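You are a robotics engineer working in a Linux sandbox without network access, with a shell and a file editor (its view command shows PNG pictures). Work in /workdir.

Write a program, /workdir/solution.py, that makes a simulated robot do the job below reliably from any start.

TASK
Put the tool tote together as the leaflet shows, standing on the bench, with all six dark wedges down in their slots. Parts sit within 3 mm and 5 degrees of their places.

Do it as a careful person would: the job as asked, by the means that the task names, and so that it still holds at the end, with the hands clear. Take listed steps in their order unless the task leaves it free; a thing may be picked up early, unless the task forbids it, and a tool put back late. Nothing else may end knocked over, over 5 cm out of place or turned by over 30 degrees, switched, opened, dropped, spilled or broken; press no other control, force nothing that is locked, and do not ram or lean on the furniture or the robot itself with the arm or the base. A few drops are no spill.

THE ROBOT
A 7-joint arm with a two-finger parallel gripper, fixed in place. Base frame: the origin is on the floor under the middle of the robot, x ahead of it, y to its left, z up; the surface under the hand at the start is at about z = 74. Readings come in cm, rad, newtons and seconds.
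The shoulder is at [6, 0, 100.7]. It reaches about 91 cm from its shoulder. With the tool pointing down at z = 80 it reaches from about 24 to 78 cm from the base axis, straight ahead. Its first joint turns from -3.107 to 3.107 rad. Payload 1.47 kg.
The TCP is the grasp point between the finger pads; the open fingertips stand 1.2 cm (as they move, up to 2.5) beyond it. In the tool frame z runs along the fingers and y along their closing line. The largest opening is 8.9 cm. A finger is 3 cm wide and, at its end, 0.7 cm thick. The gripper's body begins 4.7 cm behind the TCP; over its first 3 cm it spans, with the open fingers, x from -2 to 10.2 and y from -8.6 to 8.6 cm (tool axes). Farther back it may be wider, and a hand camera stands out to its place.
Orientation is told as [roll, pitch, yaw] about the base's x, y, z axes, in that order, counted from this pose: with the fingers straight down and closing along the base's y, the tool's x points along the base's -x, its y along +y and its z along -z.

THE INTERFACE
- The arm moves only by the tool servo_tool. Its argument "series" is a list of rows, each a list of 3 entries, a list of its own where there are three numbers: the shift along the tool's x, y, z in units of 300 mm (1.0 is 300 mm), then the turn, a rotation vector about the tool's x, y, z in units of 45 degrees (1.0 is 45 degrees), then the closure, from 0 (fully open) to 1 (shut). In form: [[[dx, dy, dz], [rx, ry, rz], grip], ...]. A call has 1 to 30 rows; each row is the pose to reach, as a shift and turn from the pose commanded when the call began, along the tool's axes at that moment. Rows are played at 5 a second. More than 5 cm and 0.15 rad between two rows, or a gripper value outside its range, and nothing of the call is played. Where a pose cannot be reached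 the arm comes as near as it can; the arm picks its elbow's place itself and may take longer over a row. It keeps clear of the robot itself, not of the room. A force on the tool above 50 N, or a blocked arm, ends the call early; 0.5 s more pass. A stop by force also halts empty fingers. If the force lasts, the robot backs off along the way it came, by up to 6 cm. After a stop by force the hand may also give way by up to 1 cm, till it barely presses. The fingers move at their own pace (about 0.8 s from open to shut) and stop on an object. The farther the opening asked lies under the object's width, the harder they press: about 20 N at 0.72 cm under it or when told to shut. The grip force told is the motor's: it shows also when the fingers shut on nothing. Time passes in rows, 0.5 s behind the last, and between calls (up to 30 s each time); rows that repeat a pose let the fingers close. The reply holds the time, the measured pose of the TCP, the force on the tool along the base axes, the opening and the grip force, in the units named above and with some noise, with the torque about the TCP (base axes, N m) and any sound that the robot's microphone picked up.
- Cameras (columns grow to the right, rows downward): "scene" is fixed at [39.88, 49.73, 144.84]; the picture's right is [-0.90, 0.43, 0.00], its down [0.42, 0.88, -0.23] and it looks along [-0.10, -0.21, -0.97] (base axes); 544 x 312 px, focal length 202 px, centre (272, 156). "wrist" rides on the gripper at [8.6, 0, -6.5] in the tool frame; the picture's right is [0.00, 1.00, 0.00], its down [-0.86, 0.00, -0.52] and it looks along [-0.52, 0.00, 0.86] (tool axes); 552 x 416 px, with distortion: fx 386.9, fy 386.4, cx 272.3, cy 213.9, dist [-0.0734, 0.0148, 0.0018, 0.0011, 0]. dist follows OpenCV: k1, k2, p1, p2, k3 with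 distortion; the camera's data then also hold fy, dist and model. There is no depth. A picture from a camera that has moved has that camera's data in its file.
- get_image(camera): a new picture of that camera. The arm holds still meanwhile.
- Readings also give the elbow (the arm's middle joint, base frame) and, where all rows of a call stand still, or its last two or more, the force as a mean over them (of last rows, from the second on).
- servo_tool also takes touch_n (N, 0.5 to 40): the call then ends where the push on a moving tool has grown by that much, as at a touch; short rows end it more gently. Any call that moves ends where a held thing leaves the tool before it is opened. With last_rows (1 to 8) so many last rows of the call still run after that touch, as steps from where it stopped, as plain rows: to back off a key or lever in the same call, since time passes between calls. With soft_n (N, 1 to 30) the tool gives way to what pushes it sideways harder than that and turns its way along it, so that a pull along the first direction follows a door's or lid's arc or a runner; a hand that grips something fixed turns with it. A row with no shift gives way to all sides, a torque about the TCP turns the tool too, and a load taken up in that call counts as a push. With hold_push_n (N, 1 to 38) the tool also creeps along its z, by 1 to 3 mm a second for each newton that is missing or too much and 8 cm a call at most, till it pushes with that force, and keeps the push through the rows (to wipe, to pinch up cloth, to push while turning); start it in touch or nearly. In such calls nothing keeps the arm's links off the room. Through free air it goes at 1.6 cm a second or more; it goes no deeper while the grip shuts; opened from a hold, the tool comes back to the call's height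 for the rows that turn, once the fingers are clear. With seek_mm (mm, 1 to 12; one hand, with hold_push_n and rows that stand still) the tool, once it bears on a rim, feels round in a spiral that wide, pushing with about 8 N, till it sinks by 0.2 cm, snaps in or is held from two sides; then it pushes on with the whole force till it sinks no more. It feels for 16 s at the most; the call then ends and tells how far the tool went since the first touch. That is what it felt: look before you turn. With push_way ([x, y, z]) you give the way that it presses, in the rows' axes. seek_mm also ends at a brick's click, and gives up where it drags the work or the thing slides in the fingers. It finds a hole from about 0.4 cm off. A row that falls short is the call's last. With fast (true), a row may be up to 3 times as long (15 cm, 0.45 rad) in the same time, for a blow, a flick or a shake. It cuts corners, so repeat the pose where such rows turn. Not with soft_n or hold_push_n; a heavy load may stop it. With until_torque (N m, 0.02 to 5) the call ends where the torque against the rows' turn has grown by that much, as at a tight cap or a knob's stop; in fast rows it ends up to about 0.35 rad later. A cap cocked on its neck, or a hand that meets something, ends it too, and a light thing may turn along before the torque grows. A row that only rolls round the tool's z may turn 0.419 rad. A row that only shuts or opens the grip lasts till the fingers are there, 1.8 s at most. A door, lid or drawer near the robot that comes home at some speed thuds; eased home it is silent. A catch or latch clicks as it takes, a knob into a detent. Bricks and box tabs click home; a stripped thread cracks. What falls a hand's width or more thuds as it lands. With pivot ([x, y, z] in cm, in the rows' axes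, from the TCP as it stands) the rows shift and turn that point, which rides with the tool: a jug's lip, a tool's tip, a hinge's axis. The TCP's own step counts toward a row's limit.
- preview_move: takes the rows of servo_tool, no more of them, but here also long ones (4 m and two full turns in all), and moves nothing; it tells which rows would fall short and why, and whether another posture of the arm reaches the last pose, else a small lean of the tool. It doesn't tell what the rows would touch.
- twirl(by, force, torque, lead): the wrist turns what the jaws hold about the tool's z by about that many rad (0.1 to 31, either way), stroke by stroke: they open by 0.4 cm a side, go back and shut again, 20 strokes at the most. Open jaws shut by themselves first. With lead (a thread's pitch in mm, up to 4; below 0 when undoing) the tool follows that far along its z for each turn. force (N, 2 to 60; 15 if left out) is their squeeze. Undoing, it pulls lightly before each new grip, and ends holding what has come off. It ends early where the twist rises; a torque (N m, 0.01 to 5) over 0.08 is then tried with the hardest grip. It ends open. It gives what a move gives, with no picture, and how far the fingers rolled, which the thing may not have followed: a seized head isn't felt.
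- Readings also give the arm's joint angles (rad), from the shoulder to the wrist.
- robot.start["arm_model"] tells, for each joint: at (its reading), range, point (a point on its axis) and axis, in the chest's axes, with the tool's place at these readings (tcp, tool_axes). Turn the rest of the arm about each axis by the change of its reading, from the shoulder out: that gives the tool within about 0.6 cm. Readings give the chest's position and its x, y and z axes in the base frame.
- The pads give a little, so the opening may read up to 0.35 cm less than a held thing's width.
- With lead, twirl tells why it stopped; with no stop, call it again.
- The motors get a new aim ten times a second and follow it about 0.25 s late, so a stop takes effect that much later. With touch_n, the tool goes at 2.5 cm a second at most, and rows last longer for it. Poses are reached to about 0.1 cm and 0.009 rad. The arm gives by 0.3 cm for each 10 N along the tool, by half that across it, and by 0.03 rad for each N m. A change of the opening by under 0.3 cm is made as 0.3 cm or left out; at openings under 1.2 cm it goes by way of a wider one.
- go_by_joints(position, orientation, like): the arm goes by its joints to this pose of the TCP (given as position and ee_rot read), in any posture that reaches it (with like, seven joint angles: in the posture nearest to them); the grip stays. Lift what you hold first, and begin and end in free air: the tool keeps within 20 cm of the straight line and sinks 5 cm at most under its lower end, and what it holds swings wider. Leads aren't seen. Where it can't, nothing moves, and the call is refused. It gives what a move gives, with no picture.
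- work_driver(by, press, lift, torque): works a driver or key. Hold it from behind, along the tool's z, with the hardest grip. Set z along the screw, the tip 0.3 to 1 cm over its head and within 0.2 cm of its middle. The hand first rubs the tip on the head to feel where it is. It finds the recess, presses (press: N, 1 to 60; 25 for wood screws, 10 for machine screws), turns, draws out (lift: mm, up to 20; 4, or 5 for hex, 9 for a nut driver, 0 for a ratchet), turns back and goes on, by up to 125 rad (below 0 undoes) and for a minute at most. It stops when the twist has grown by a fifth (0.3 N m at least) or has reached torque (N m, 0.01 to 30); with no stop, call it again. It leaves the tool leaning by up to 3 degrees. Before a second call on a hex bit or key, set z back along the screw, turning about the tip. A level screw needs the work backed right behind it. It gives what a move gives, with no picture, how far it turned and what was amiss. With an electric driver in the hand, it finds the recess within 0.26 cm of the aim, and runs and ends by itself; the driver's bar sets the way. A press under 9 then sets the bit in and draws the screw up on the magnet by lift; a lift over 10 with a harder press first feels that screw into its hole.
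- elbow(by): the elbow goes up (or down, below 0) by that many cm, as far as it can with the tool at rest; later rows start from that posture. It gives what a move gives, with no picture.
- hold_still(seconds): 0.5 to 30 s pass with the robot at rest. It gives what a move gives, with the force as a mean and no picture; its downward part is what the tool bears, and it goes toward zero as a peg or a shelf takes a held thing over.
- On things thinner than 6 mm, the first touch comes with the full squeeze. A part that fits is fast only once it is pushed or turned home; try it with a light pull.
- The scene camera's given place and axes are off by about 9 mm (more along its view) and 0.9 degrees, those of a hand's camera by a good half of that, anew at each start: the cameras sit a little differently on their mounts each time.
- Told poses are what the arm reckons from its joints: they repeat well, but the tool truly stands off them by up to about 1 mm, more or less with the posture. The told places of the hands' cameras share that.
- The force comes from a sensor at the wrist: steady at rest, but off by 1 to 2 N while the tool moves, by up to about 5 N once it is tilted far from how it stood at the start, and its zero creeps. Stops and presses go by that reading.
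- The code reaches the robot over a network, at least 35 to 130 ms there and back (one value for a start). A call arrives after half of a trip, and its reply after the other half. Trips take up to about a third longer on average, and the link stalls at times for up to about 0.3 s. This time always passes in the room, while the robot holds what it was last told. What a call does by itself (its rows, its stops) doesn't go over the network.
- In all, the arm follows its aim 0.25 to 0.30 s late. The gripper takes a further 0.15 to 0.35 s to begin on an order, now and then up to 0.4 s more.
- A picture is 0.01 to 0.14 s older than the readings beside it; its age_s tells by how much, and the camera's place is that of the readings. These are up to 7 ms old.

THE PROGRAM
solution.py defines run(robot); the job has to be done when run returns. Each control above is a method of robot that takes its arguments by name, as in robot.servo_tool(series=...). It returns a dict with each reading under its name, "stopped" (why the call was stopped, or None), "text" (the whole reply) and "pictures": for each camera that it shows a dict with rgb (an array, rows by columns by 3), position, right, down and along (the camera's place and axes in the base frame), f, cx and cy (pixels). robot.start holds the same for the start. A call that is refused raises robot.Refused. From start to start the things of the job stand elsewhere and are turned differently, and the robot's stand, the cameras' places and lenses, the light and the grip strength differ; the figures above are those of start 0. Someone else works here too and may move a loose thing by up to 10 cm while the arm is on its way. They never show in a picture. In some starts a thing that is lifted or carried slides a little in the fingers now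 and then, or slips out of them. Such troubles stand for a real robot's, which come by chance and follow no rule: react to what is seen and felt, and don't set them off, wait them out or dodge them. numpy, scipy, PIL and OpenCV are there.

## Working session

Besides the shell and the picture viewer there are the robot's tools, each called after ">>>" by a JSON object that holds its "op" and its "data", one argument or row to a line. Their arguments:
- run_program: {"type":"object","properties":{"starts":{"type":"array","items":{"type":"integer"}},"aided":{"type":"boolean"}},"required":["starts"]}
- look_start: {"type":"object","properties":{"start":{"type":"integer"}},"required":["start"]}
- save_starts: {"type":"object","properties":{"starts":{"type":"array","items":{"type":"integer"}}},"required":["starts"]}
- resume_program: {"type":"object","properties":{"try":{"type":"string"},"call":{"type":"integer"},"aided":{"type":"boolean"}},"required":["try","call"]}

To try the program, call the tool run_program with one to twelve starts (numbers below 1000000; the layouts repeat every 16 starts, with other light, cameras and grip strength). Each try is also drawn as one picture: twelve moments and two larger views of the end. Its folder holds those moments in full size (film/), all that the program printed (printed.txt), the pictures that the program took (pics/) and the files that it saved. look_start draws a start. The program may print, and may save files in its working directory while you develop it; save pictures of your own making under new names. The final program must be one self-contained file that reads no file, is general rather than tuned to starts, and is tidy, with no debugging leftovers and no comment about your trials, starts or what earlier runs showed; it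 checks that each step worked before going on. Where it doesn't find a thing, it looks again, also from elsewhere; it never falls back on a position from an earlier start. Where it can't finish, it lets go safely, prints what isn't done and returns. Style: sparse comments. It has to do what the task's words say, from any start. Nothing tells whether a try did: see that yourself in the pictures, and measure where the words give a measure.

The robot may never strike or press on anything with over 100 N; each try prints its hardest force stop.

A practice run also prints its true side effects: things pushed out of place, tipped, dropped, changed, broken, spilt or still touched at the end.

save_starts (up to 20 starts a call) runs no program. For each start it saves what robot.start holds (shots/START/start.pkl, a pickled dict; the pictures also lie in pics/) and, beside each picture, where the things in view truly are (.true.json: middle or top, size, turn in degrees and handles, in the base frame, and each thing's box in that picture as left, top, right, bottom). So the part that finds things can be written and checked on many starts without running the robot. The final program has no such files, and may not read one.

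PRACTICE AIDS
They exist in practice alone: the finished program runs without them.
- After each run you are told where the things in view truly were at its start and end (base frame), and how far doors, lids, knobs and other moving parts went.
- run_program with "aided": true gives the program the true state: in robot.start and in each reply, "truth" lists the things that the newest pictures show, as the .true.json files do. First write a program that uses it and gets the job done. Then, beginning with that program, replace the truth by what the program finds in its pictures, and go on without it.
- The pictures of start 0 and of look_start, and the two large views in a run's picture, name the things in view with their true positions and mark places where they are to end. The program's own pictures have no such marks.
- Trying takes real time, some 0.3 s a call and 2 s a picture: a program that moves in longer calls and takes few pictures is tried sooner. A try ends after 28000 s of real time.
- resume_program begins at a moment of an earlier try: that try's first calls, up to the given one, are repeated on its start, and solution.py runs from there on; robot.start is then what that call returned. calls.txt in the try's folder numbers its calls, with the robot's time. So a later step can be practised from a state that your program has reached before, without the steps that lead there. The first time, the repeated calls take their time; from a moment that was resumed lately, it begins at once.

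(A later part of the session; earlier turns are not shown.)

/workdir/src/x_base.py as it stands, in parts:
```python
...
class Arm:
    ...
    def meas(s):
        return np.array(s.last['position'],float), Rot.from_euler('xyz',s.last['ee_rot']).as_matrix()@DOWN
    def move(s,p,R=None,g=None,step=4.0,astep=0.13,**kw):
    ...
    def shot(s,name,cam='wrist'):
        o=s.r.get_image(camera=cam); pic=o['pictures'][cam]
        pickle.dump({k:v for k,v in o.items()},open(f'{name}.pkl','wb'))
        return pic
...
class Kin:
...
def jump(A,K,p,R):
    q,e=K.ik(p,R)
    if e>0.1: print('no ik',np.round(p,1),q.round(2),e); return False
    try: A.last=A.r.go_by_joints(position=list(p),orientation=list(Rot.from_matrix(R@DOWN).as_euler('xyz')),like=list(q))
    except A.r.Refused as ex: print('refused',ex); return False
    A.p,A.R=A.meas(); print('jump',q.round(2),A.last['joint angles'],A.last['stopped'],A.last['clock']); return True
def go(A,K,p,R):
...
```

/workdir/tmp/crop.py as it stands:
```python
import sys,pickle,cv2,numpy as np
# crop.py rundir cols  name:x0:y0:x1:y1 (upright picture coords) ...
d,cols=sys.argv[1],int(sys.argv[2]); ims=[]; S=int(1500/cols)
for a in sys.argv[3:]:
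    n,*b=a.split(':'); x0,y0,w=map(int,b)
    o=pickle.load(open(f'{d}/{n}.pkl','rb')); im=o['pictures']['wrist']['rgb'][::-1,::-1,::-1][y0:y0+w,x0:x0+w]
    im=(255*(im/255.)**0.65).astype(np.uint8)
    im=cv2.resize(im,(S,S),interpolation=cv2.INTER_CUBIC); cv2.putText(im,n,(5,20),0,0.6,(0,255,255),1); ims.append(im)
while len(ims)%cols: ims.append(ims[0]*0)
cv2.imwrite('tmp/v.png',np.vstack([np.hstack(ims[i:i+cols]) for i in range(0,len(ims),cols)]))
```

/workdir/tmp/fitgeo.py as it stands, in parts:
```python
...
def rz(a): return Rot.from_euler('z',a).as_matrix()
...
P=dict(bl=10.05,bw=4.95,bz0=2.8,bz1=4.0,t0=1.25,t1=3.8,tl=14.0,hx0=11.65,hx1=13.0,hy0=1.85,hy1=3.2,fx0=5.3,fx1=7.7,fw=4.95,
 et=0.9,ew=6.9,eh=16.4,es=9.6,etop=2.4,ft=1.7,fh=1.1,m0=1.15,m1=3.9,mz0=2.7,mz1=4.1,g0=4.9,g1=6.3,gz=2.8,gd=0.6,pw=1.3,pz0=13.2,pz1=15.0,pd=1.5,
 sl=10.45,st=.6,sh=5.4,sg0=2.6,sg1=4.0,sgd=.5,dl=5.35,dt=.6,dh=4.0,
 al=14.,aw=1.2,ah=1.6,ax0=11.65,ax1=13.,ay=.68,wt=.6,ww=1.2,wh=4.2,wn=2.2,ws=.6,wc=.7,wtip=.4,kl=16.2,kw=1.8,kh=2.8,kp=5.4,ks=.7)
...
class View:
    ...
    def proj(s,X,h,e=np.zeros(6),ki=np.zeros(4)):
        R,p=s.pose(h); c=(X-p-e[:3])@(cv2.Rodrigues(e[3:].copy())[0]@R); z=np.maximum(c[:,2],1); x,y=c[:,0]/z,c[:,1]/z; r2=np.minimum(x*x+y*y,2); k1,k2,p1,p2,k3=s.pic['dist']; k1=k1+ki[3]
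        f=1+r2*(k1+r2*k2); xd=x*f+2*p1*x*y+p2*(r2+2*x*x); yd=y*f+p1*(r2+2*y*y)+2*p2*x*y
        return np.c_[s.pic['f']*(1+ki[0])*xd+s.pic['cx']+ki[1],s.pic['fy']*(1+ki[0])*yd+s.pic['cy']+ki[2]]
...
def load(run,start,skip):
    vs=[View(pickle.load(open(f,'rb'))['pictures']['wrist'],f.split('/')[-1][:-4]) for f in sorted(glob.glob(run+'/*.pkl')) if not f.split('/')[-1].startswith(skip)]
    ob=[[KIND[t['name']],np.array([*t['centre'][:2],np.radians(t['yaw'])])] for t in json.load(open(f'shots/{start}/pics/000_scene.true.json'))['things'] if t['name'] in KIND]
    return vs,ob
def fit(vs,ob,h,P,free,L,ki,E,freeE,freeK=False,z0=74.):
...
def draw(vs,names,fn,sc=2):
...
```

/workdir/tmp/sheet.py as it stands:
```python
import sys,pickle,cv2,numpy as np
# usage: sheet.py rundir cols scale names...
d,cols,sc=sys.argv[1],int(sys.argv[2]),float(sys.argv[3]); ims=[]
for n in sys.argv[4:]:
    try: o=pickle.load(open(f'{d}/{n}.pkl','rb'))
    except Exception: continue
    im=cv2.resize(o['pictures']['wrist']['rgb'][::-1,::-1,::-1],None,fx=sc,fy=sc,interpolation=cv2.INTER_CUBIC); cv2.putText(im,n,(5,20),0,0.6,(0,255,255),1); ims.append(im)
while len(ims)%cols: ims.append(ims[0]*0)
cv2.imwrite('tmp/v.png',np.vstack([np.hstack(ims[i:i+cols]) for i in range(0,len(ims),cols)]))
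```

View /workdir/tmp/v.png

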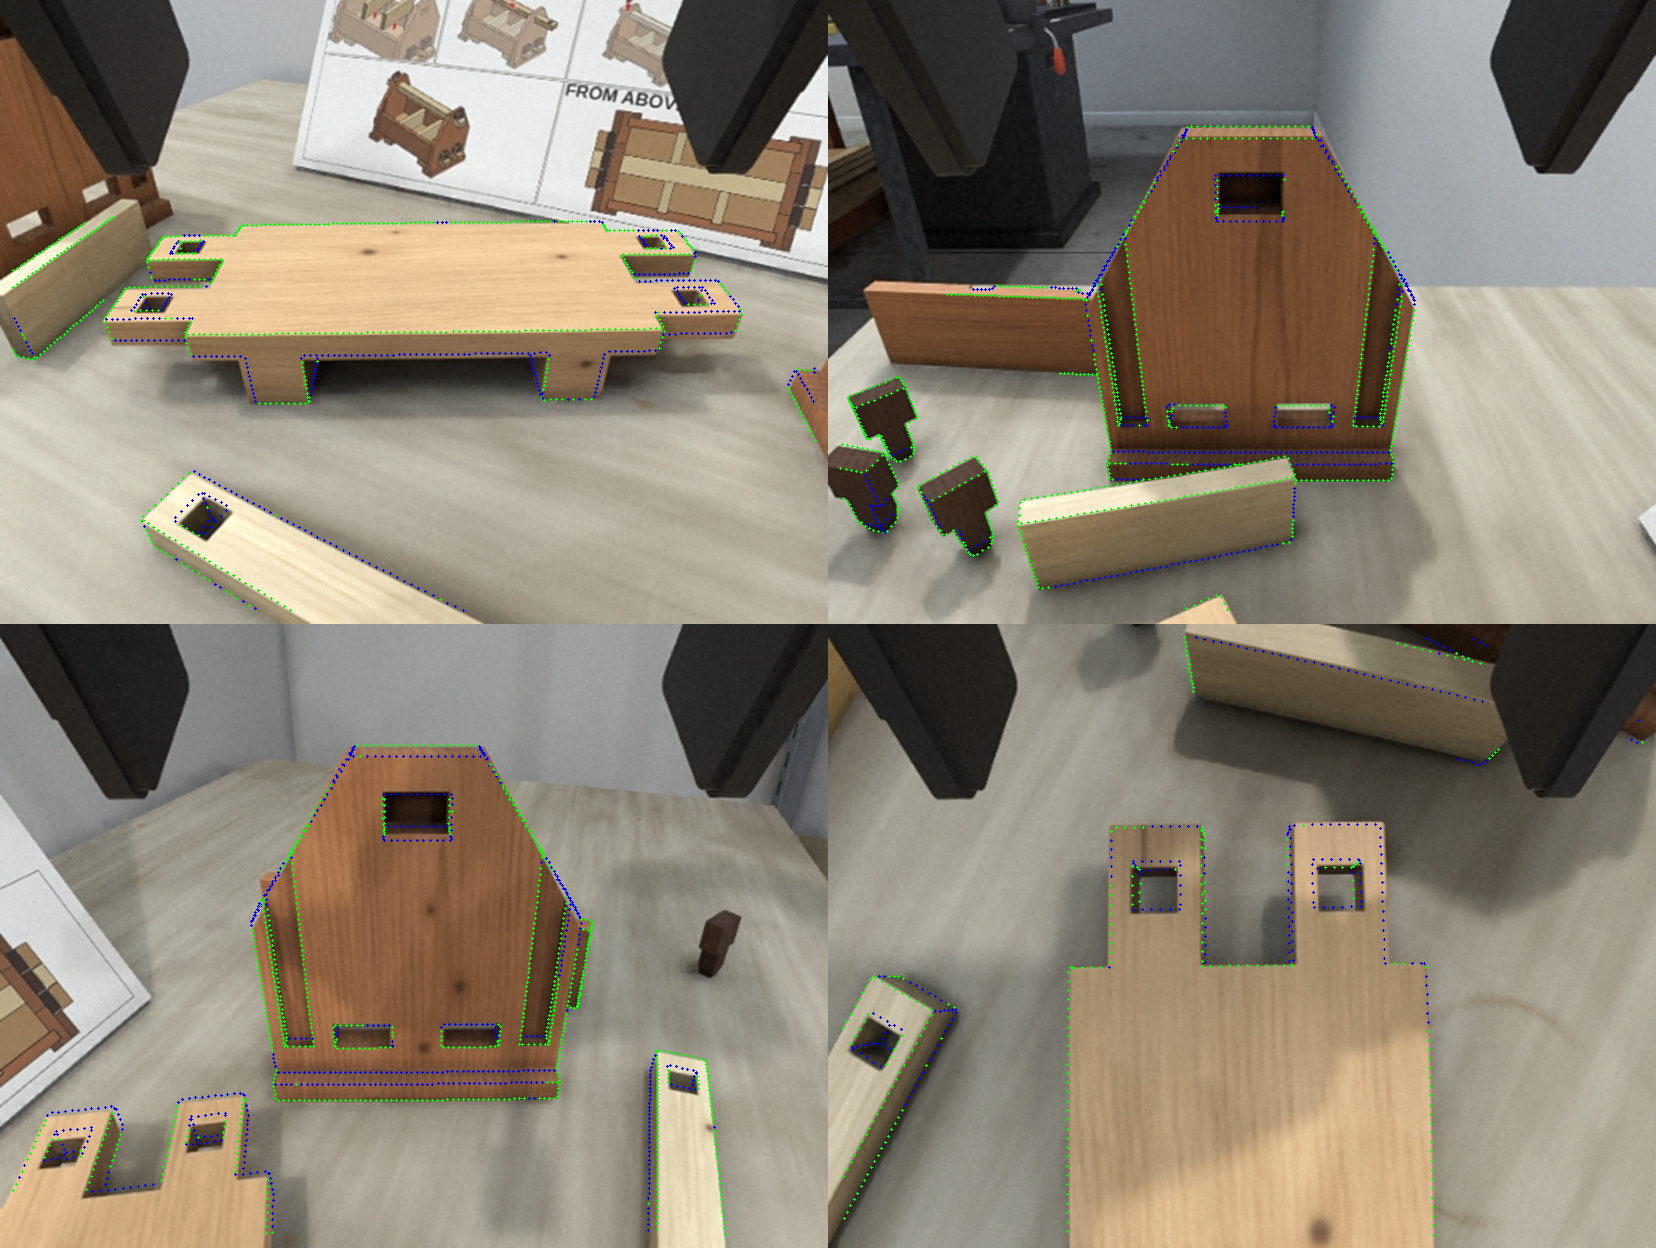

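```bash
cd /workdir; cat > tmp/fg2.py <<'E'
from fitgeo import *
run,start=sys.argv[1],int(sys.argv[2])
vs,ob=load(run,start,('room','g')); ob0=[o[1].copy() for o in ob]; h=np.zeros(6); ki=np.zeros(4); E=np.zeros((len(vs),6))
if start==9: h,ob=pickle.load(open('tmp/h9.pkl','rb'))
else:
    P.update(pickle.load(open('tmp/P9.pkl','rb')))
    for L in (14,14,10,10,8,8,6,6): fit(vs,ob,h,P,[],L,ki,E,False)
free=[k for k in P if k not in('pd',) and (start!=9 or k[0]!='k')]
for L in (8,8,6,6,5,4,4,3,3): fit(vs,ob,h,P,free,L,ki,E,L<5,L<5)
print({k:round(float(v),3) for k,v in P.items()})
print(np.array([o[1]-q for o,q in zip(ob,ob0)]).round(2).tolist()); print(E.std(0).round(4),abs(E).max(0).round(4))
pickle.dump(P,open(f'tmp/P{start}.pkl','wb'))
draw(vs,['endR_3','endL_2','ten_0','bot_1'] if start==9 else ['endA_0','endA_6','wedge_0','bot_6'],'tmp/v.png',1.5)
E
python3 tmp/fg2.py runs/005_start9 9 | tail -5;python3 tmp/fg2.py runs/004_start14 14 | tail -5
```

```text
3 22706 med 0.133 [ 0.1745  0.095   0.923  -0.0033 -0.0025  0.0037] [-8.000e-04 -4.730e-01 -7.031e-01 -2.000e-04]
3 22709 med 0.132 [ 0.1746  0.0951  0.9228 -0.0033 -0.0025  0.0037] [-8.000e-04 -4.807e-01 -7.089e-01 -2.000e-04]
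{'bl': 9.976, 'bw': 4.932, 'bz0': 2.579, 'bz1': 3.916, 't0': 1.321, 't1': 3.881, 'tl': 13.972, 'hx0': 11.438, 'hx1': 12.736, 'hy0': 1.955, 'hy1': 3.25, 'fx0': 5.211, 'fx1': 7.985, 'fw': 4.943, 'et': 0.688, 'ew': 6.895, 'eh': 16.346, 'es': 9.141, 'etop': 2.597, 'ft': 1.717, 'fh': 1.133, 'm0': 1.264, 'm1': 3.945, 'mz0': 2.526, 'mz1': 3.991, 'g0': 4.962, 'g1': 6.24, 'gz': 2.538, 'gd': 0.005, 'pw': 1.238, 'pz0': 13.353, 'pz1': 15.01, 'pd': 1.5, 'sl': 10.452, 'st': 0.585, 'sh': 5.338, 'sg0': 2.751, 'sg1': 4.051, 'sgd': 0.396, 'dl': 5.337, 'dt': 0.59, 'dh': 3.937, 'al': 13.965, 'aw': 1.177, 'ah': 1.533, 'ax0': 11.438, 'ax1': 12.739, 'ay': 0.652, 'wt': 0.58, 'ww': 1.186, 'wh': 4.155, 'wn': 2.209, 'ws': 0.574, 'wc': 0.667, 'wtip': 0.394, 'kl': 16.2, 'kw': 1.8, 'kh': 2.8, 'kp': 5.4, 'ks': 0.7}
[[-0.04, 0.03, 0.01], [-0.02, 0.05, -0.01], [-0.01, 0.02, 0.0], [-0.01, 0.03, 0.0], [-0.08, 0.02, -0.0], [-0.03, 0.06, -0.01], [-0.04, -0.01, -0.01], [-0.03, 0.0, -0.01], [-0.0, 0.04, -0.0], [0.0, 0.03, 0.0], [0.46, 0.44, -0.41], [-0.05, 0.0, -0.0], [-0.07, 0.07, -0.01], [0.04, 0.13, 0.66]]
[0.0094 0.011  0.0113 0.0001 0.0001 0.0001] [0.0164 0.0269 0.0281 0.0002 0.0003 0.0001]
3 16295 med 0.133 [ 0.1096  0.0259 -0.1621  0.0014  0.0126 -0.0041] [ 0.000e+00 -6.661e-01 -2.744e-01 -3.000e-04]
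3 16180 med 0.129 [ 0.1094  0.0264 -0.1602  0.0014  0.0126 -0.0041] [-1.000e-04 -6.741e-01 -2.726e-01 -2.000e-04]
{'bl': 9.977, 'bw': 4.931, 'bz0': 2.594, 'bz1': 3.922, 't0': 1.315, 't1': 3.881, 'tl': 13.966, 'hx0': 11.434, 'hx1': 12.726, 'hy0': 1.957, 'hy1': 3.245, 'fx0': 5.22, 'fx1': 7.986, 'fw': 4.922, 'et': 0.689, 'ew': 6.884, 'eh': 16.347, 'es': 9.145, 'etop': 2.602, 'ft': 1.708, 'fh': 1.125, 'm0': 1.267, 'm1': 3.94, 'mz0': 2.517, 'mz1': 3.988, 'g0': 4.959, 'g1': 6.23, 'gz': 2.578, 'gd': -0.014, 'pw': 1.225, 'pz0': 13.36, 'pz1': 14.999, 'pd': 1.5, 'sl': 10.444, 'st': 0.588, 'sh': 5.343, 'sg0': 2.736, 'sg1': 4.043, 'sgd': 0.39, 'dl': 5.332, 'dt': 0.589, 'dh': 3.943, 'al': 13.965, 'aw': 1.182, 'ah': 1.502, 'ax0': 11.432, 'ax1': 12.731, 'ay': 0.643, 'wt': 0.575, 'ww': 1.18, 'wh': 4.152, 'wn': 2.195, 'ws': 0.575, 'wc': 0.579, 'wtip': 0.397, 'kl': 16.171, 'kw': 1.788, 'kh': 2.754, 'kp': 5.592, 'ks': 0.674}
[[-0.1, 0.04, 0.0], [-0.07, -0.01, 0.0], [-0.09, 0.0, -0.01], [-0.07, 0.05, -0.0], [0.0, 0.0, 0.0], [-0.09, -0.05, 0.01], [-0.05, 0.07, -0.0], [-0.1, 0.05, -0.0], [-0.07, 0.01, -0.0], [-0.04, -0.03, -0.01], [-0.08, 0.05, 0.0], [-0.03, 0.06, 0.0], [-0.06, 0.05, -0.0], [-0.09, 0.04, 0.01], [-0.08, 0.04, 0.0]]
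[0.007  0.0111 0.0082 0.0001 0.0001 0.0001] [0.0188 0.0289 0.0196 0.0003 0.0002 0.0002]
```

```bash
cd /workdir
cat > tmp/fing.py <<'E'
from fitgeo import *
h=np.array([0.1745,0.095,0.923,-0.0033,-0.0025,0.0037]); ki=np.array([0,-.48,-.7,0]); ims=[]
DOWN=np.diag([-1.,1,-1])
for g in (0,0.5,0.7,0.85):
    o=pickle.load(open(f'runs/005_start9/g{g}.pkl','rb')); v=View(o['pictures']['wrist'],''); R=Rot.from_euler('xyz',o['ee_rot']).as_matrix()@DOWN; p=np.array(o['position'])
    print(g,R.T@(v.p-p),Rot.from_matrix(R.T@v.R).as_rotvec())
    X,Z=np.meshgrid(np.arange(-3,3,.0125),np.arange(-3,3,.0125)); 
    for s in (1,):
        uv=v.proj(np.c_[X.ravel(),np.full(X.size,s*o['opening']/2),Z.ravel()]@R.T+p,h,ki=ki).astype(np.float32).reshape(*X.shape,2)
        im=cv2.remap(v.rgb[...,::-1],uv[...,0],uv[...,1],cv2.INTER_CUBIC); im=np.clip((im/255.)**.7*500,0,255).astype(np.uint8)
        im[::80,::4]=(0,0,255); im[::4,::80]=(0,0,255); ims.append(im)
top=np.hstack(ims)
b=[cv2.resize(np.clip((pickle.load(open(f'runs/005_start9/g{g}.pkl','rb'))['pictures']['wrist']['rgb'][236:,:,::-1]/255.)**.7*500,0,255).astype(np.uint8),(960,313)) for g in(0,0.7)]
cv2.imwrite('tmp/v.png',np.vstack([top,np.hstack(b)]))
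E
python3 tmp/fing.py
cat > tmp/e4.py <<'E'
def run(robot):
    A=Arm(robot); K=Kin(robot.start)
    A.move([42,5,112]); jump(A,K,np.array([45,0,105.]),rz(2.0)@DOWN)
    def rep(tag):
        o=A.last; p,R=A.meas()
        print(tag,o['clock'],'dp',(p-A.p).round(2),'dr',Rot.from_matrix(R@A.R.T).as_rotvec().round(3),o['joint angles'],o['ft_force'],o.get('mean force'))
    A.move([55,0,95]); rep('a')
    for i in range(3): A.move(A.p); rep('hold')
    for d in ([.02,0,0],[.02,0,0],[.02,0,0],[.05,0,0],[-.05,0,0],[0,.03,0],[0,.03,0],[0,.1,0],[0,-.1,0],[0,0,-.05],[0,0,-.05],[0,0,.2],[0,0,-3],[0,3,0],[-3,0,0]):
        A.move(A.p+d); rep(str(d))
    for w in ([0,0,.003],[0,0,.003],[0,0,-.01],[.003,0,0],[.003,0,0],[0,0,.3],[0,0,-.3]):
        A.move(A.p,Rot.from_rotvec(w).as_matrix()@A.R); rep('r'+str(w))
    A.last=robot.hold_still(seconds=1); rep('still'); print(A.last['text'])
    A.move([45,20,100],rz(3)@DOWN); rep('m')
    A.last=robot.elbow(by=20); rep('elbow'); print(A.last['text'])
    print(robot.preview_move(series=[[[0,0,.1],[0,0,0],0],[[-2,0,.1],[0,0,0],0]])['text'])
    for k,(yaw,g) in enumerate(((0.,0),(0,.7),(np.pi/2,0),(np.pi/2,.7))):
        go(A,K,np.array([17,-42,128.]),rz(yaw)@DOWN); A.move(A.p,g=g); A.move(A.p); A.shot(f's{k}','scene')
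E
cat src/x_base.py tmp/e4.py > solution.py; sed -i 's/\[17,-42,128.\]/[28,-32,122.]/' solution.py
```

```text
Traceback (most recent call last):
  File "/workdir/tmp/fing.py", line 5, in <module>
    o=pickle.load(open(f'runs/005_start9/g{g}.pkl','rb')); v=View(o['pictures']['wrist'],''); R=Rot.from_euler('xyz',o['ee_rot']).as_matrix()@DOWN; p=np.array(o['position'])
                                                                                                                     ~^^^^^^^^^^
KeyError: 'ee_rot'
```

View /workdir/tmp/v.png

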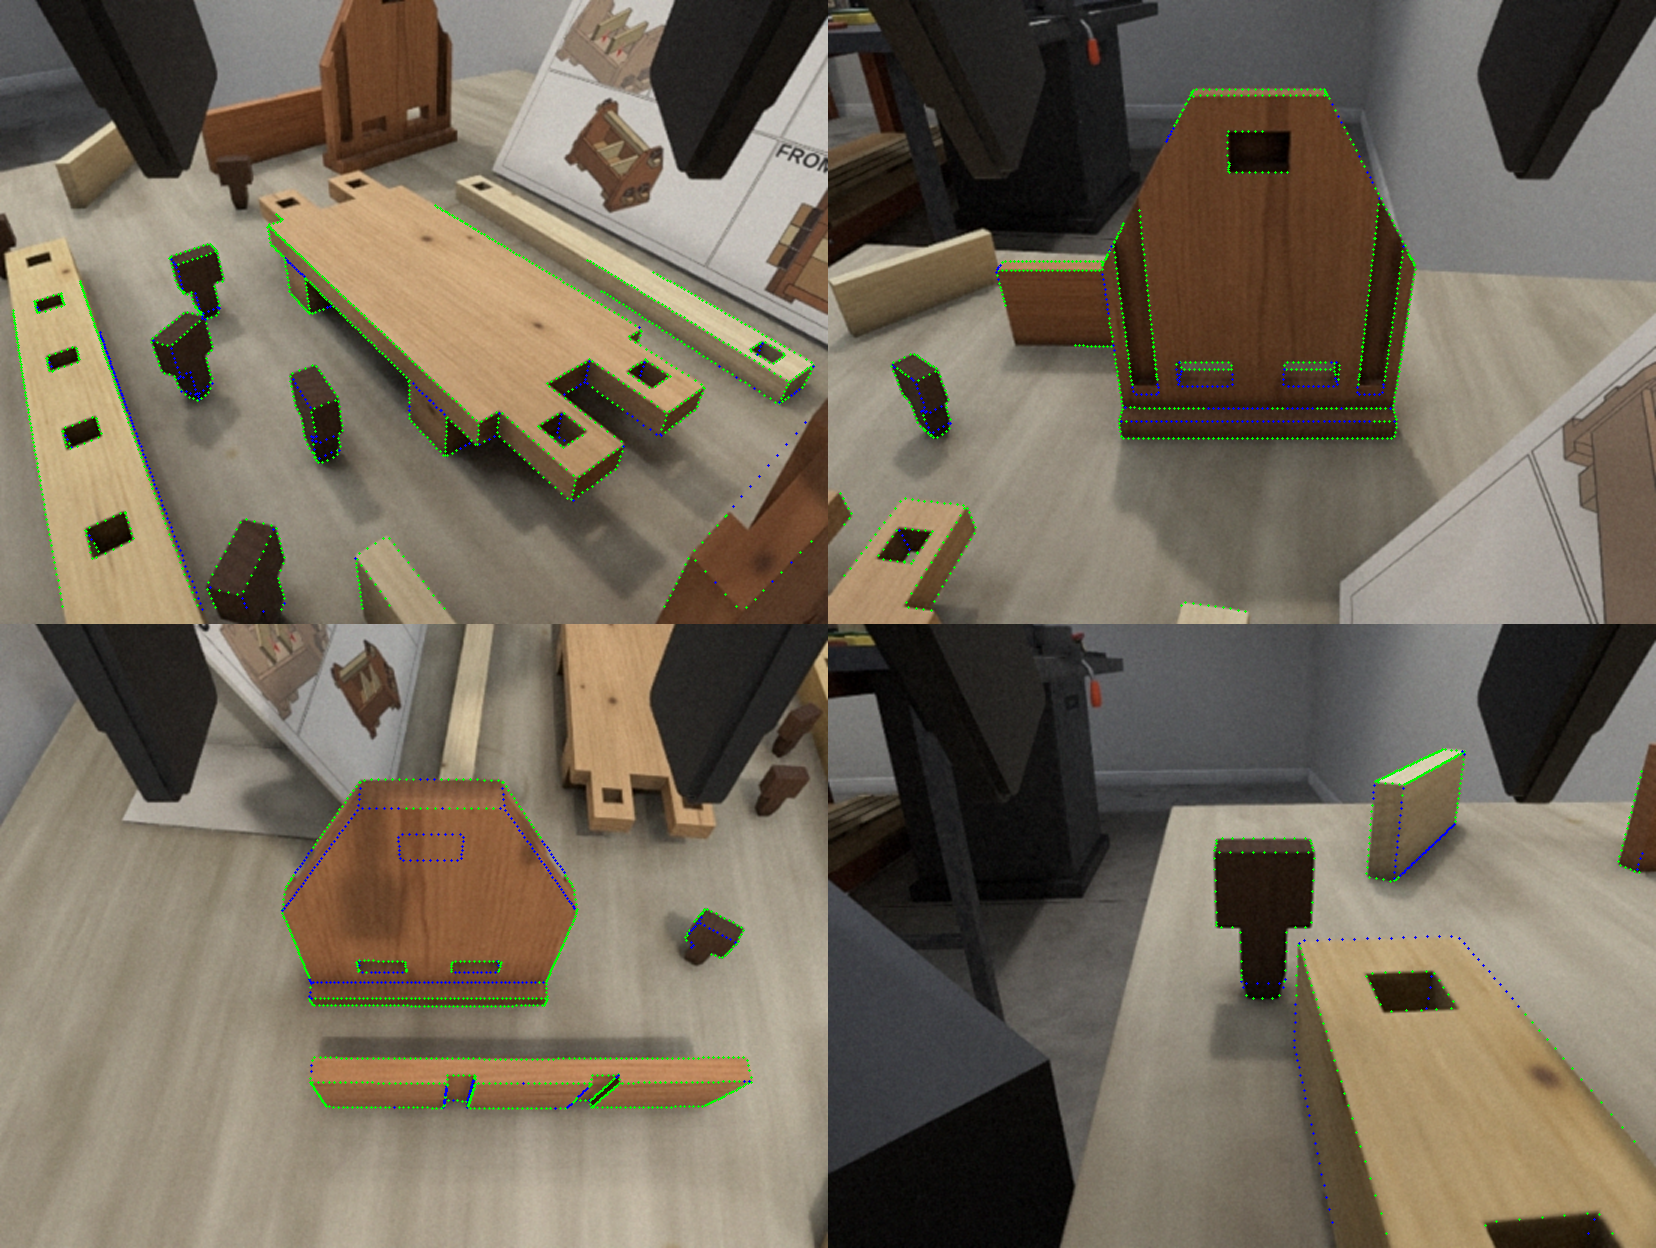

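>>> {"op": "run_program", "data": {
  "starts": [9]
}}

```text
start 9: the program ran to its end; ended at 75 s after 51 calls; force stops 0; side effects: none; picture: runs/006_start9/film.png
truly, at the start (base frame, cm): tote bottom middle [53.1, -9.2, 76.0], turned 117.0 degrees; tote end middle [51.0, 15.3, 82.2], turned -89.0 degrees; tote end middle [51.0, -30.4, 82.2], turned 108.0 degrees; grooved side middle [38.1, 23.0, 76.7], turned -4.0 degrees; grooved side middle [54.0, -39.4, 76.7], turned -1.0 degrees; tote divider middle [47.5, 9.4, 76.0], turned 14.0 degrees; tote divider middle [50.8, -43.9, 76.0], turned 16.0 degrees; handle bar middle [38.6, -20.0, 74.8], turned -91.0 degrees; tusk wedge middle [32.8, 15.0, 76.1], turned -46.0 degrees; tusk wedge middle [39.1, 9.6, 76.1], turned 137.0 degrees; tusk wedge middle [28.5, -35.9, 76.1], turned 124.0 degrees; tusk wedge middle [34.1, -18.4, 76.1], turned -144.0 degrees; tusk wedge middle [34.3, 10.5, 76.1], turned 82.0 degrees; tusk wedge middle [35.5, -44.8, 76.1], turned -35.0 degrees
truly, at the end (base frame, cm): tote bottom middle [53.1, -9.2, 76.0], turned 117.0 degrees; tote end middle [51.0, 15.3, 82.2], turned -89.0 degrees; tote end middle [51.0, -30.4, 82.2], turned 108.0 degrees; grooved side middle [38.1, 23.0, 76.7], turned -4.0 degrees; grooved side middle [54.0, -39.4, 76.7], turned -1.0 degrees; tote divider middle [47.5, 9.4, 76.0], turned 14.0 degrees; tote divider middle [50.8, -43.9, 76.0], turned 16.0 degrees; handle bar middle [38.6, -20.0, 74.8], turned -91.0 degrees; tusk wedge middle [32.8, 15.0, 76.1], turned -46.0 degrees; tusk wedge middle [39.1, 9.6, 76.1], turned 137.0 degrees; tusk wedge middle [28.5, -35.9, 76.1], turned 124.0 degrees; tusk wedge middle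 [34.1, -18.4, 76.1], turned -144.0 degrees; tusk wedge middle [34.3, 10.5, 76.1], turned 82.0 degrees; tusk wedge middle [35.5, -44.8, 76.1], turned -35.0 degrees
3] [-0.002, 0.028, 0.066, 2.143, -0.002, 0.972, 1.211] [0.1, 0.0, 0.0] [0.02, -0.03, -0.12]
r[0.003, 0, 0] 36.5 dp [ 0.09 -0.06  0.05] dr [-0.004 -0.    -0.003] [-0.002, 0.028, 0.066, 2.143, -0.002, 0.972, 1.211] [0.2, 0.0, -0.2] [0.04, 0.01, -0.11]
r[0.003, 0, 0] 37.7 dp [ 0.09 -0.05  0.05] dr [-0.007 -0.    -0.003] [-0.002, 0.028, 0.066, 2.143, -0.002, 0.972, 1.211] [0.0, 0.0, -0.1] [0.02, -0.03, -0.12]
r[0, 0, 0.3] 39.4 dp [ 0.09 -0.08  0.05] dr [-0.002 -0.008 -0.008] [-0.005, 0.024, 0.07, 2.149, 0.003, 0.965, 0.911] [-0.3, 0.0, 0.0] [-0.05, -0.01, 0.11]
r[0, 0, -0.3] 41.0 dp [ 0.08 -0.07  0.04] dr [-0.004 -0.006 -0.007] [-0.002, 0.024, 0.065, 2.15, 0.002, 0.963, 1.21] [-0.1, -0.1, -0.2] [-0.08, -0.09, 0.0]
still 42.6 dp [ 0.09 -0.07  0.04] dr [-0.004 -0.006 -0.007] [-0.002, 0.024, 0.065, 2.15, 0.002, 0.963, 1.21] [0.1, -0.1, -0.1] [-0.01, -0.13, 0.02]
clock: 42.6
position: [52.15, 2.99, 92.14]
ee_rot: [-0.004, -0.002, 1.993]
ft_force: [0.1, -0.1, -0.1]
mean force: [-0.01, -0.13, 0.02]
wrist_torque: [0.01, 0.03, -0.01]
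opening: 8.88
gripper_force: 0.1
joint angles: [-0.002, 0.024, 0.065, 2.15, 0.002, 0.963, 1.21]
elbow: [12.01, 0.3, 129.9]
chest position: [0.01, -0.0, 100.7]
chest axes: [[1.0, 0.0, 0.0], [0.0, 1.0, 0.0], [0.0, 0.0, 1.0]]
m 45.2 dp [ 0.07  0.03 -0.02] dr [-0.001 -0.007 -0.005] [0.216, -0.129, 0.246, 2.084, 0.03, 1.178, 0.597] [-0.1, 0.1, -0.2] [-0.23, 0.17, 0.04]
elbow 46.1 dp [ 0.07  0.   -0.02] dr [-0.001 -0.005 -0.007] [0.216, -0.129, 0.246, 2.084, 0.03, 1.178, 0.597] [-0.1, -0.1, -0.1] None
clock: 46.1
position: [45.07, 20.0, 99.98]
ee_rot: [0.0, 0.005, 2.993]
ft_force: [-0.1, -0.1, -0.1]
wrist_torque: [0.02, -0.01, 0.0]
opening: 8.88
gripper_force: 0.0
joint angles: [0.216, -0.129, 0.246, 2.084, 0.03, 1.178, 0.597]
elbow: [7.0, 1.52, 130.39]
out of reach, approached as far as the arm can: row 1
chest position: [0.01, -0.0, 100.7]
chest axes: [[1.0, 0.0, 0.0], [0.0, 1.0, 0.0], [0.0, 0.0, 1.0]]
would fall short: row 2 (row 2: the arm would meet the robot's body; short by 8.9 cm and 0.0 rad; another posture of the arm reaches the last pose)
go [-0.97 -0.17  0.    1.49 -0.    1.83  2.17] [-0.588, -0.197, -0.312, 1.499, -0.059, 1.824, 2.231]
go [-0.97 -0.17  0.    1.49 -0.    1.83  2.17] [-0.588, -0.197, -0.312, 1.499, -0.059, 1.822, 2.231]
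go [-0.97 -0.17  0.    1.49 -0.    1.83  0.6 ] [-0.431, -0.209, -0.44, 1.497, -0.087, 1.829, 0.691]
go [-0.97 -0.17  0.    1.49 -0.    1.83  0.6 ] [-0.431, -0.209, -0.44, 1.497, -0.087, 1.829, 0.691]
```

```bash
cd /workdir; head -24 runs/006_start9/printed.txt | cut -c1-135; python3 - <<'E'
import pickle,numpy as np
from scipy.spatial.transform import Rotation as Rot
o=pickle.load(open('runs/005_start9/g0.pkl','rb')); print({k:v for k,v in o.items() if k not in('pictures','truth')})
DOWN=np.diag([-1.,1,-1])
for s in range(8):
    o=pickle.load(open(f'shots/{s}/start.pkl','rb')); c=o['pictures']['wrist']; m=o['arm_model']; R=np.array(m['tool_axes']).T; R=np.array(o['chest axes']).T@R
    Rc=np.c_[c['right'],c['down'],c['along']]
    print((R.T@(c['position']-np.array(o['position']))).round(2),(R.T@Rc).round(4).ravel(), o['ee_rot'])
E
sed -i 's/R=Rot.from_euler.*$/R=v.R@np.array([[0,1,0],[-0.8555,0,-0.5179],[-0.5179,0,0.8555]]); p=v.p-R@[8.6,0,-6.5]; o["opening"]={0:8.88,.5:4.48,.7:2.67,.85:1.27}[g]/' tmp/fing.py; python3 tmp/fing.py >/dev/null
```

```text
jump [ 0.   -0.3   0.    2.11 -0.    1.33  1.14] [-0.042, -0.3, 0.035, 2.11, 0.012, 1.335, 1.127] None 7.8
a 9.6 dp [ 0.05 -0.06  0.07] dr [0. 0. 0.] [-0.042, 0.087, 0.042, 1.984, -0.002, 1.073, 1.138] [-0.3, 0.1, -0.3] [0.44, 0.02, -0.32]
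hold 10.8 dp [ 0.03 -0.06  0.08] dr [0. 0. 0.] [-0.042, 0.086, 0.042, 1.986, -0.002, 1.073, 1.138] [-0.1, -0.1, -0.1] [-0.14, -0.07, -0
hold 12.0 dp [ 0.04 -0.06  0.08] dr [0. 0. 0.] [-0.042, 0.087, 0.042, 1.986, -0.002, 1.073, 1.138] [-0.2, -0.1, -0.1] [-0.16, -0.06, -0
hold 13.3 dp [ 0.04 -0.06  0.08] dr [0. 0. 0.] [-0.042, 0.087, 0.042, 1.986, -0.002, 1.073, 1.138] [-0.3, -0.1, -0.2] [-0.17, -0.07, -0
[0.02, 0, 0] 14.5 dp [ 0.02 -0.06  0.08] dr [0. 0. 0.] [-0.042, 0.087, 0.042, 1.986, -0.002, 1.073, 1.138] [-0.3, -0.1, 0.0] [-0.17, -0
[0.02, 0, 0] 15.7 dp [-0.   -0.06  0.08] dr [0. 0. 0.] [-0.042, 0.087, 0.042, 1.986, -0.002, 1.073, 1.138] [0.0, 0.0, -0.3] [-0.16, -0.
[0.02, 0, 0] 16.9 dp [-0.02 -0.06  0.08] dr [0. 0. 0.] [-0.042, 0.087, 0.042, 1.986, -0.002, 1.073, 1.138] [0.0, -0.2, -0.2] [-0.14, -0
[0.05, 0, 0] 18.1 dp [ 0.09 -0.08  0.08] dr [0. 0. 0.] [-0.042, 0.091, 0.042, 1.979, -0.002, 1.073, 1.138] [-0.2, 0.0, 0.1] [-0.25, 0.0
[-0.05, 0, 0] 19.4 dp [ 0.13 -0.08  0.08] dr [0. 0. 0.] [-0.042, 0.091, 0.042, 1.979, -0.002, 1.073, 1.138] [-0.2, 0.2, 0.0] [-0.23, 0.
[0, 0.03, 0] 20.6 dp [ 0.08 -0.04  0.07] dr [0. 0. 0.] [-0.042, 0.089, 0.042, 1.983, -0.002, 1.073, 1.14] [-0.2, -0.1, -0.2] [-0.22, 0.
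[0, 0.03, 0] 21.8 dp [ 0.08 -0.08  0.07] dr [0. 0. 0.] [-0.042, 0.089, 0.042, 1.983, -0.002, 1.073, 1.138] [-0.1, 0.0, -0.1] [-0.24, 0.
[0, 0.1, 0] 23.0 dp [ 0.01 -0.08  0.08] dr [0. 0. 0.] [-0.04, 0.087, 0.042, 1.984, -0.002, 1.073, 1.14] [-0.2, 0.2, -0.1] [-0.18, 0.04,
[0, -0.1, 0] 24.2 dp [ 0.07 -0.07  0.07] dr [0. 0. 0.] [-0.042, 0.089, 0.042, 1.983, -0.002, 1.073, 1.138] [0.0, -0.2, 0.0] [-0.02, -0.
[0, 0, -0.05] 25.5 dp [ 0.07 -0.06  0.13] dr [0. 0. 0.] [-0.042, 0.089, 0.042, 1.983, -0.002, 1.073, 1.138] [0.2, 0.0, 0.1] [0.02, -0.0
[0, 0, -0.05] 26.7 dp [ 0.08 -0.08  0.07] dr [0. 0. 0.] [-0.042, 0.091, 0.042, 1.984, -0.002, 1.07, 1.138] [0.0, 0.2, -0.1] [0.02, 0.04
[0, 0, 0.2] 27.9 dp [ 0.06 -0.05  0.11] dr [0. 0. 0.] [-0.042, 0.087, 0.042, 1.981, -0.002, 1.077, 1.138] [-0.3, 0.1, -0.2] [-0.3, -0.0
[0, 0, -3] 29.1 dp [ 0.07 -0.09  0.05] dr [0. 0. 0.] [-0.04, 0.12, 0.04, 2.03, -0.003, 0.993, 1.14] [-0.2, 0.3, 0.3] [0.02, 0.14, -0.27
[0, 3, 0] 30.4 dp [ 0.07 -0.05  0.03] dr [-0.002  0.001 -0.006] [-0.003, 0.122, 0.066, 2.028, -0.009, 0.993, 1.211] [0.0, -0.2, 0.1] [0
[-3, 0, 0] 31.6 dp [ 0.08 -0.05  0.05] dr [-0.001 -0.    -0.007] [-0.002, 0.028, 0.068, 2.145, -0.002, 0.972, 1.211] [0.0, -0.1, -0.2] 
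r[0, 0, 0.003] 32.8 dp [ 0.09 -0.06  0.05] dr [-0.001 -0.    -0.01 ] [-0.002, 0.028, 0.068, 2.143, -0.002, 0.972, 1.211] [0.0, -0.2, -0
r[0, 0, 0.003] 34.0 dp [ 0.09 -0.05  0.05] dr [-0.001 -0.    -0.004] [-0.002, 0.028, 0.068, 2.143, -0.002, 0.972, 1.203] [0.0, 0.1, 0.1
r[0, 0, -0.01] 35.3 dp [ 0.09 -0.05  0.05] dr [-0.001 -0.    -0.003] [-0.002, 0.028, 0.066, 2.143, -0.002, 0.972, 1.211] [0.1, 0.0, 0.0
r[0.003, 0, 0] 36.5 dp [ 0.09 -0.06  0.05] dr [-0.004 -0.    -0.003] [-0.002, 0.028, 0.066, 2.143, -0.002, 0.972, 1.211] [0.2, 0.0, -0.
{'stopped': None, 'text': 'taken', 'taken': ''}
[ 8.64 -0.01 -6.37] [ 5.000e-04 -8.558e-01 -5.175e-01  1.000e+00  4.000e-04  3.000e-04
 -1.000e-04 -5.175e-01  8.558e-01] [0.0, 0.0, 0.002]
[ 8.62 -0.01 -6.42] [-1.000e-04 -8.565e-01 -5.163e-01  1.000e+00 -3.000e-04  3.000e-04
 -5.000e-04 -5.163e-01  8.565e-01] [0.0, 0.0, 0.0]
[ 8.62  0.03 -6.43] [ 7.000e-04 -8.562e-01 -5.164e-01  1.000e+00  5.000e-04  6.000e-04
 -1.000e-04 -5.164e-01  8.562e-01] [-0.002, 0.0, 0.0]
[ 8.62  0.01 -6.41] [ 6.000e-04 -8.567e-01 -5.159e-01  1.000e+00  1.100e-03 -6.000e-04
  1.100e-03 -5.159e-01  8.567e-01] [0.0, 0.0, 0.0]
[ 8.67  0.01 -6.38] [ 7.000e-04 -8.557e-01 -5.175e-01  1.000e+00  1.000e-03 -3.000e-04
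  8.000e-04 -5.174e-01  8.557e-01] [0.0, 0.0, 0.0]
[ 8.67 -0.02 -6.44] [-1.000e-04 -8.557e-01 -5.176e-01  1.000e+00 -1.000e-04  1.000e-04
  0.000e+00 -5.176e-01  8.557e-01] [0.002, 0.0, -0.001]
[ 8.6  -0.   -6.41] [-3.000e-04 -8.553e-01 -5.181e-01  1.000e+00  2.000e-04 -9.000e-04
  9.000e-04 -5.181e-01  8.553e-01] [0.002, 0.0, 0.002]
[ 8.62 -0.01 -6.42] [-4.000e-04 -8.555e-01 -5.178e-01  1.000e+00  0.000e+00 -1.000e-03
  9.000e-04 -5.178e-01  8.555e-01] [-0.002, 0.0, 0.003]
```

View /workdir/tmp/v.png

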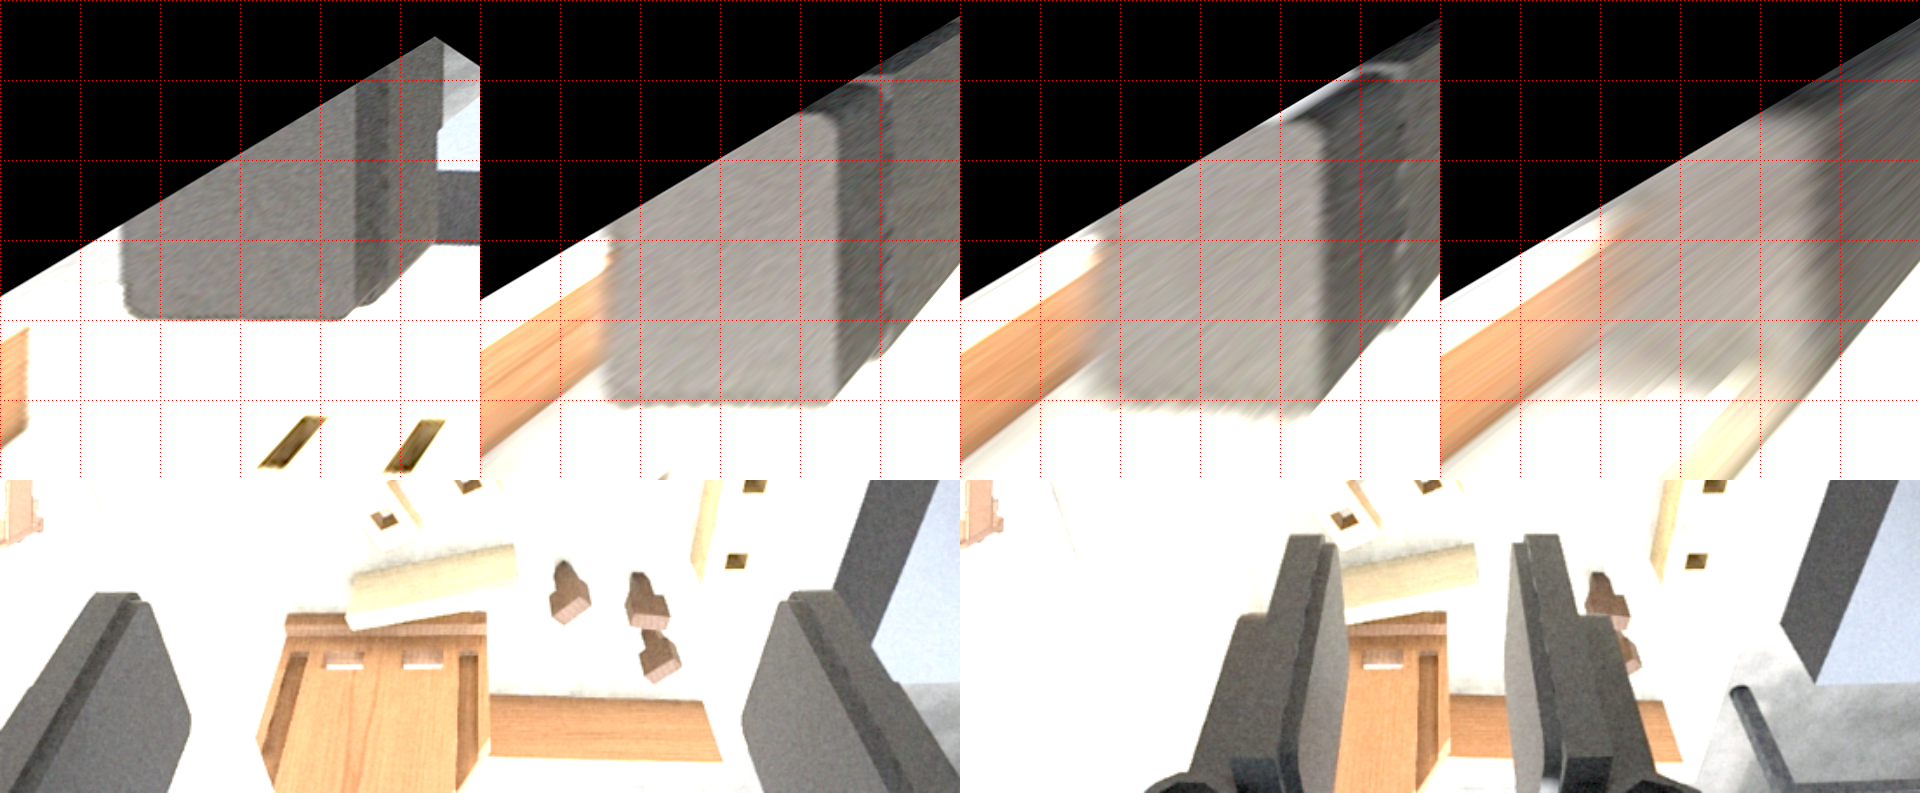

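```bash
cd /workdir; cat > tmp/e5.py <<'E'
def run(robot):
    A=Arm(robot); K=Kin(robot.start)
    A.move([42,5,112]); jump(A,K,np.array([45,0,105.]),rz(2.0)@DOWN)
    MR=Rot.from_matrix(np.array([[0,1,0],[-0.8558,0,-0.5172],[-0.5172,0,0.8558]]).T).as_matrix(); log=[]
    def rep(tag):
        c=robot.get_image(camera='wrist')['pictures']['wrist']; R=Rot.from_matrix(np.c_[c['right'],c['down'],c['along']]).as_matrix()@MR.T; p=c['position']-R@[8.63,0,-6.41]
        print('%-9s'%tag,'dp',np.round((p-A.p)*100).astype(int),'dr',np.round(Rot.from_matrix(R@A.R.T).as_rotvec()*1e4).astype(int),'read',np.round((A.meas()[0]-p)*100).astype(int))
    def rows(L):
        s=[[list(A.R.T@np.array(d,float)/30),list(A.R.T@np.array(w,float)/(np.pi/4)),0] for d,w in L]
        A.last=robot.servo_tool(series=s); A.p=A.p+L[-1][0]; A.R=Rot.from_rotvec(L[-1][1]).as_matrix()@A.R
    Z=[0,0,0]
    rep('jump')
    for p,yaw in (([55,10,92],2.5),([60,-15,88],1.0),([40,25,95],-1.5+2*np.pi)):
        A.move(p,rz(yaw)@DOWN); rep('big')
        rows([([0,0,.3],Z),(Z,Z),(Z,Z)]); rep('z3')
        rows([([0,0,.5],Z),(Z,Z),([0,0,.5],Z),(Z,Z),(Z,Z)]); rep('z5x2')
        rows([(Z,[0,0,.024]),(Z,Z),(Z,Z)]); rep('yaw')
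        rows([([0,0,-.2*k],Z) for k in range(1,16)]+[([0,0,-3],Z)]); rep('dn slow')
        rows([([0,.25*k,0],Z) for k in range(1,17)]+[([0,4,0],Z)]); rep('y slow')
        rows([([0,0,.3],[0,0,.024]),(Z,Z),(Z,Z)]); rep('both')
        rows([([0,0,.3],Z),([.02,0,0],Z),([.02,0,0],Z)]); rep('z3+x.02')
        rows([([0,0,.3],Z),(Z,[0,0,.003]),(Z,[0,0,.003])]); rep('z3+r.003')
        rows([([0,0,.3],Z),(Z,[.003,0,0]),(Z,[.003,0,0])]); rep('z3+rx.003')
        rows([([0,0,-.06],Z)]*2); rep('-.06')
        rows([([0,0,-.06],Z)]*2); rep('-.06')
        rows([([0,0,-.12],Z)]*2); rep('-.12')
        rows([([0,0,-.2],Z)]*2); rep('-.2')
        rows([(Z,Z)]*5); rep('hold')
E
cat src/x_base.py tmp/e5.py > solution.py
```

```text
(no output)
```

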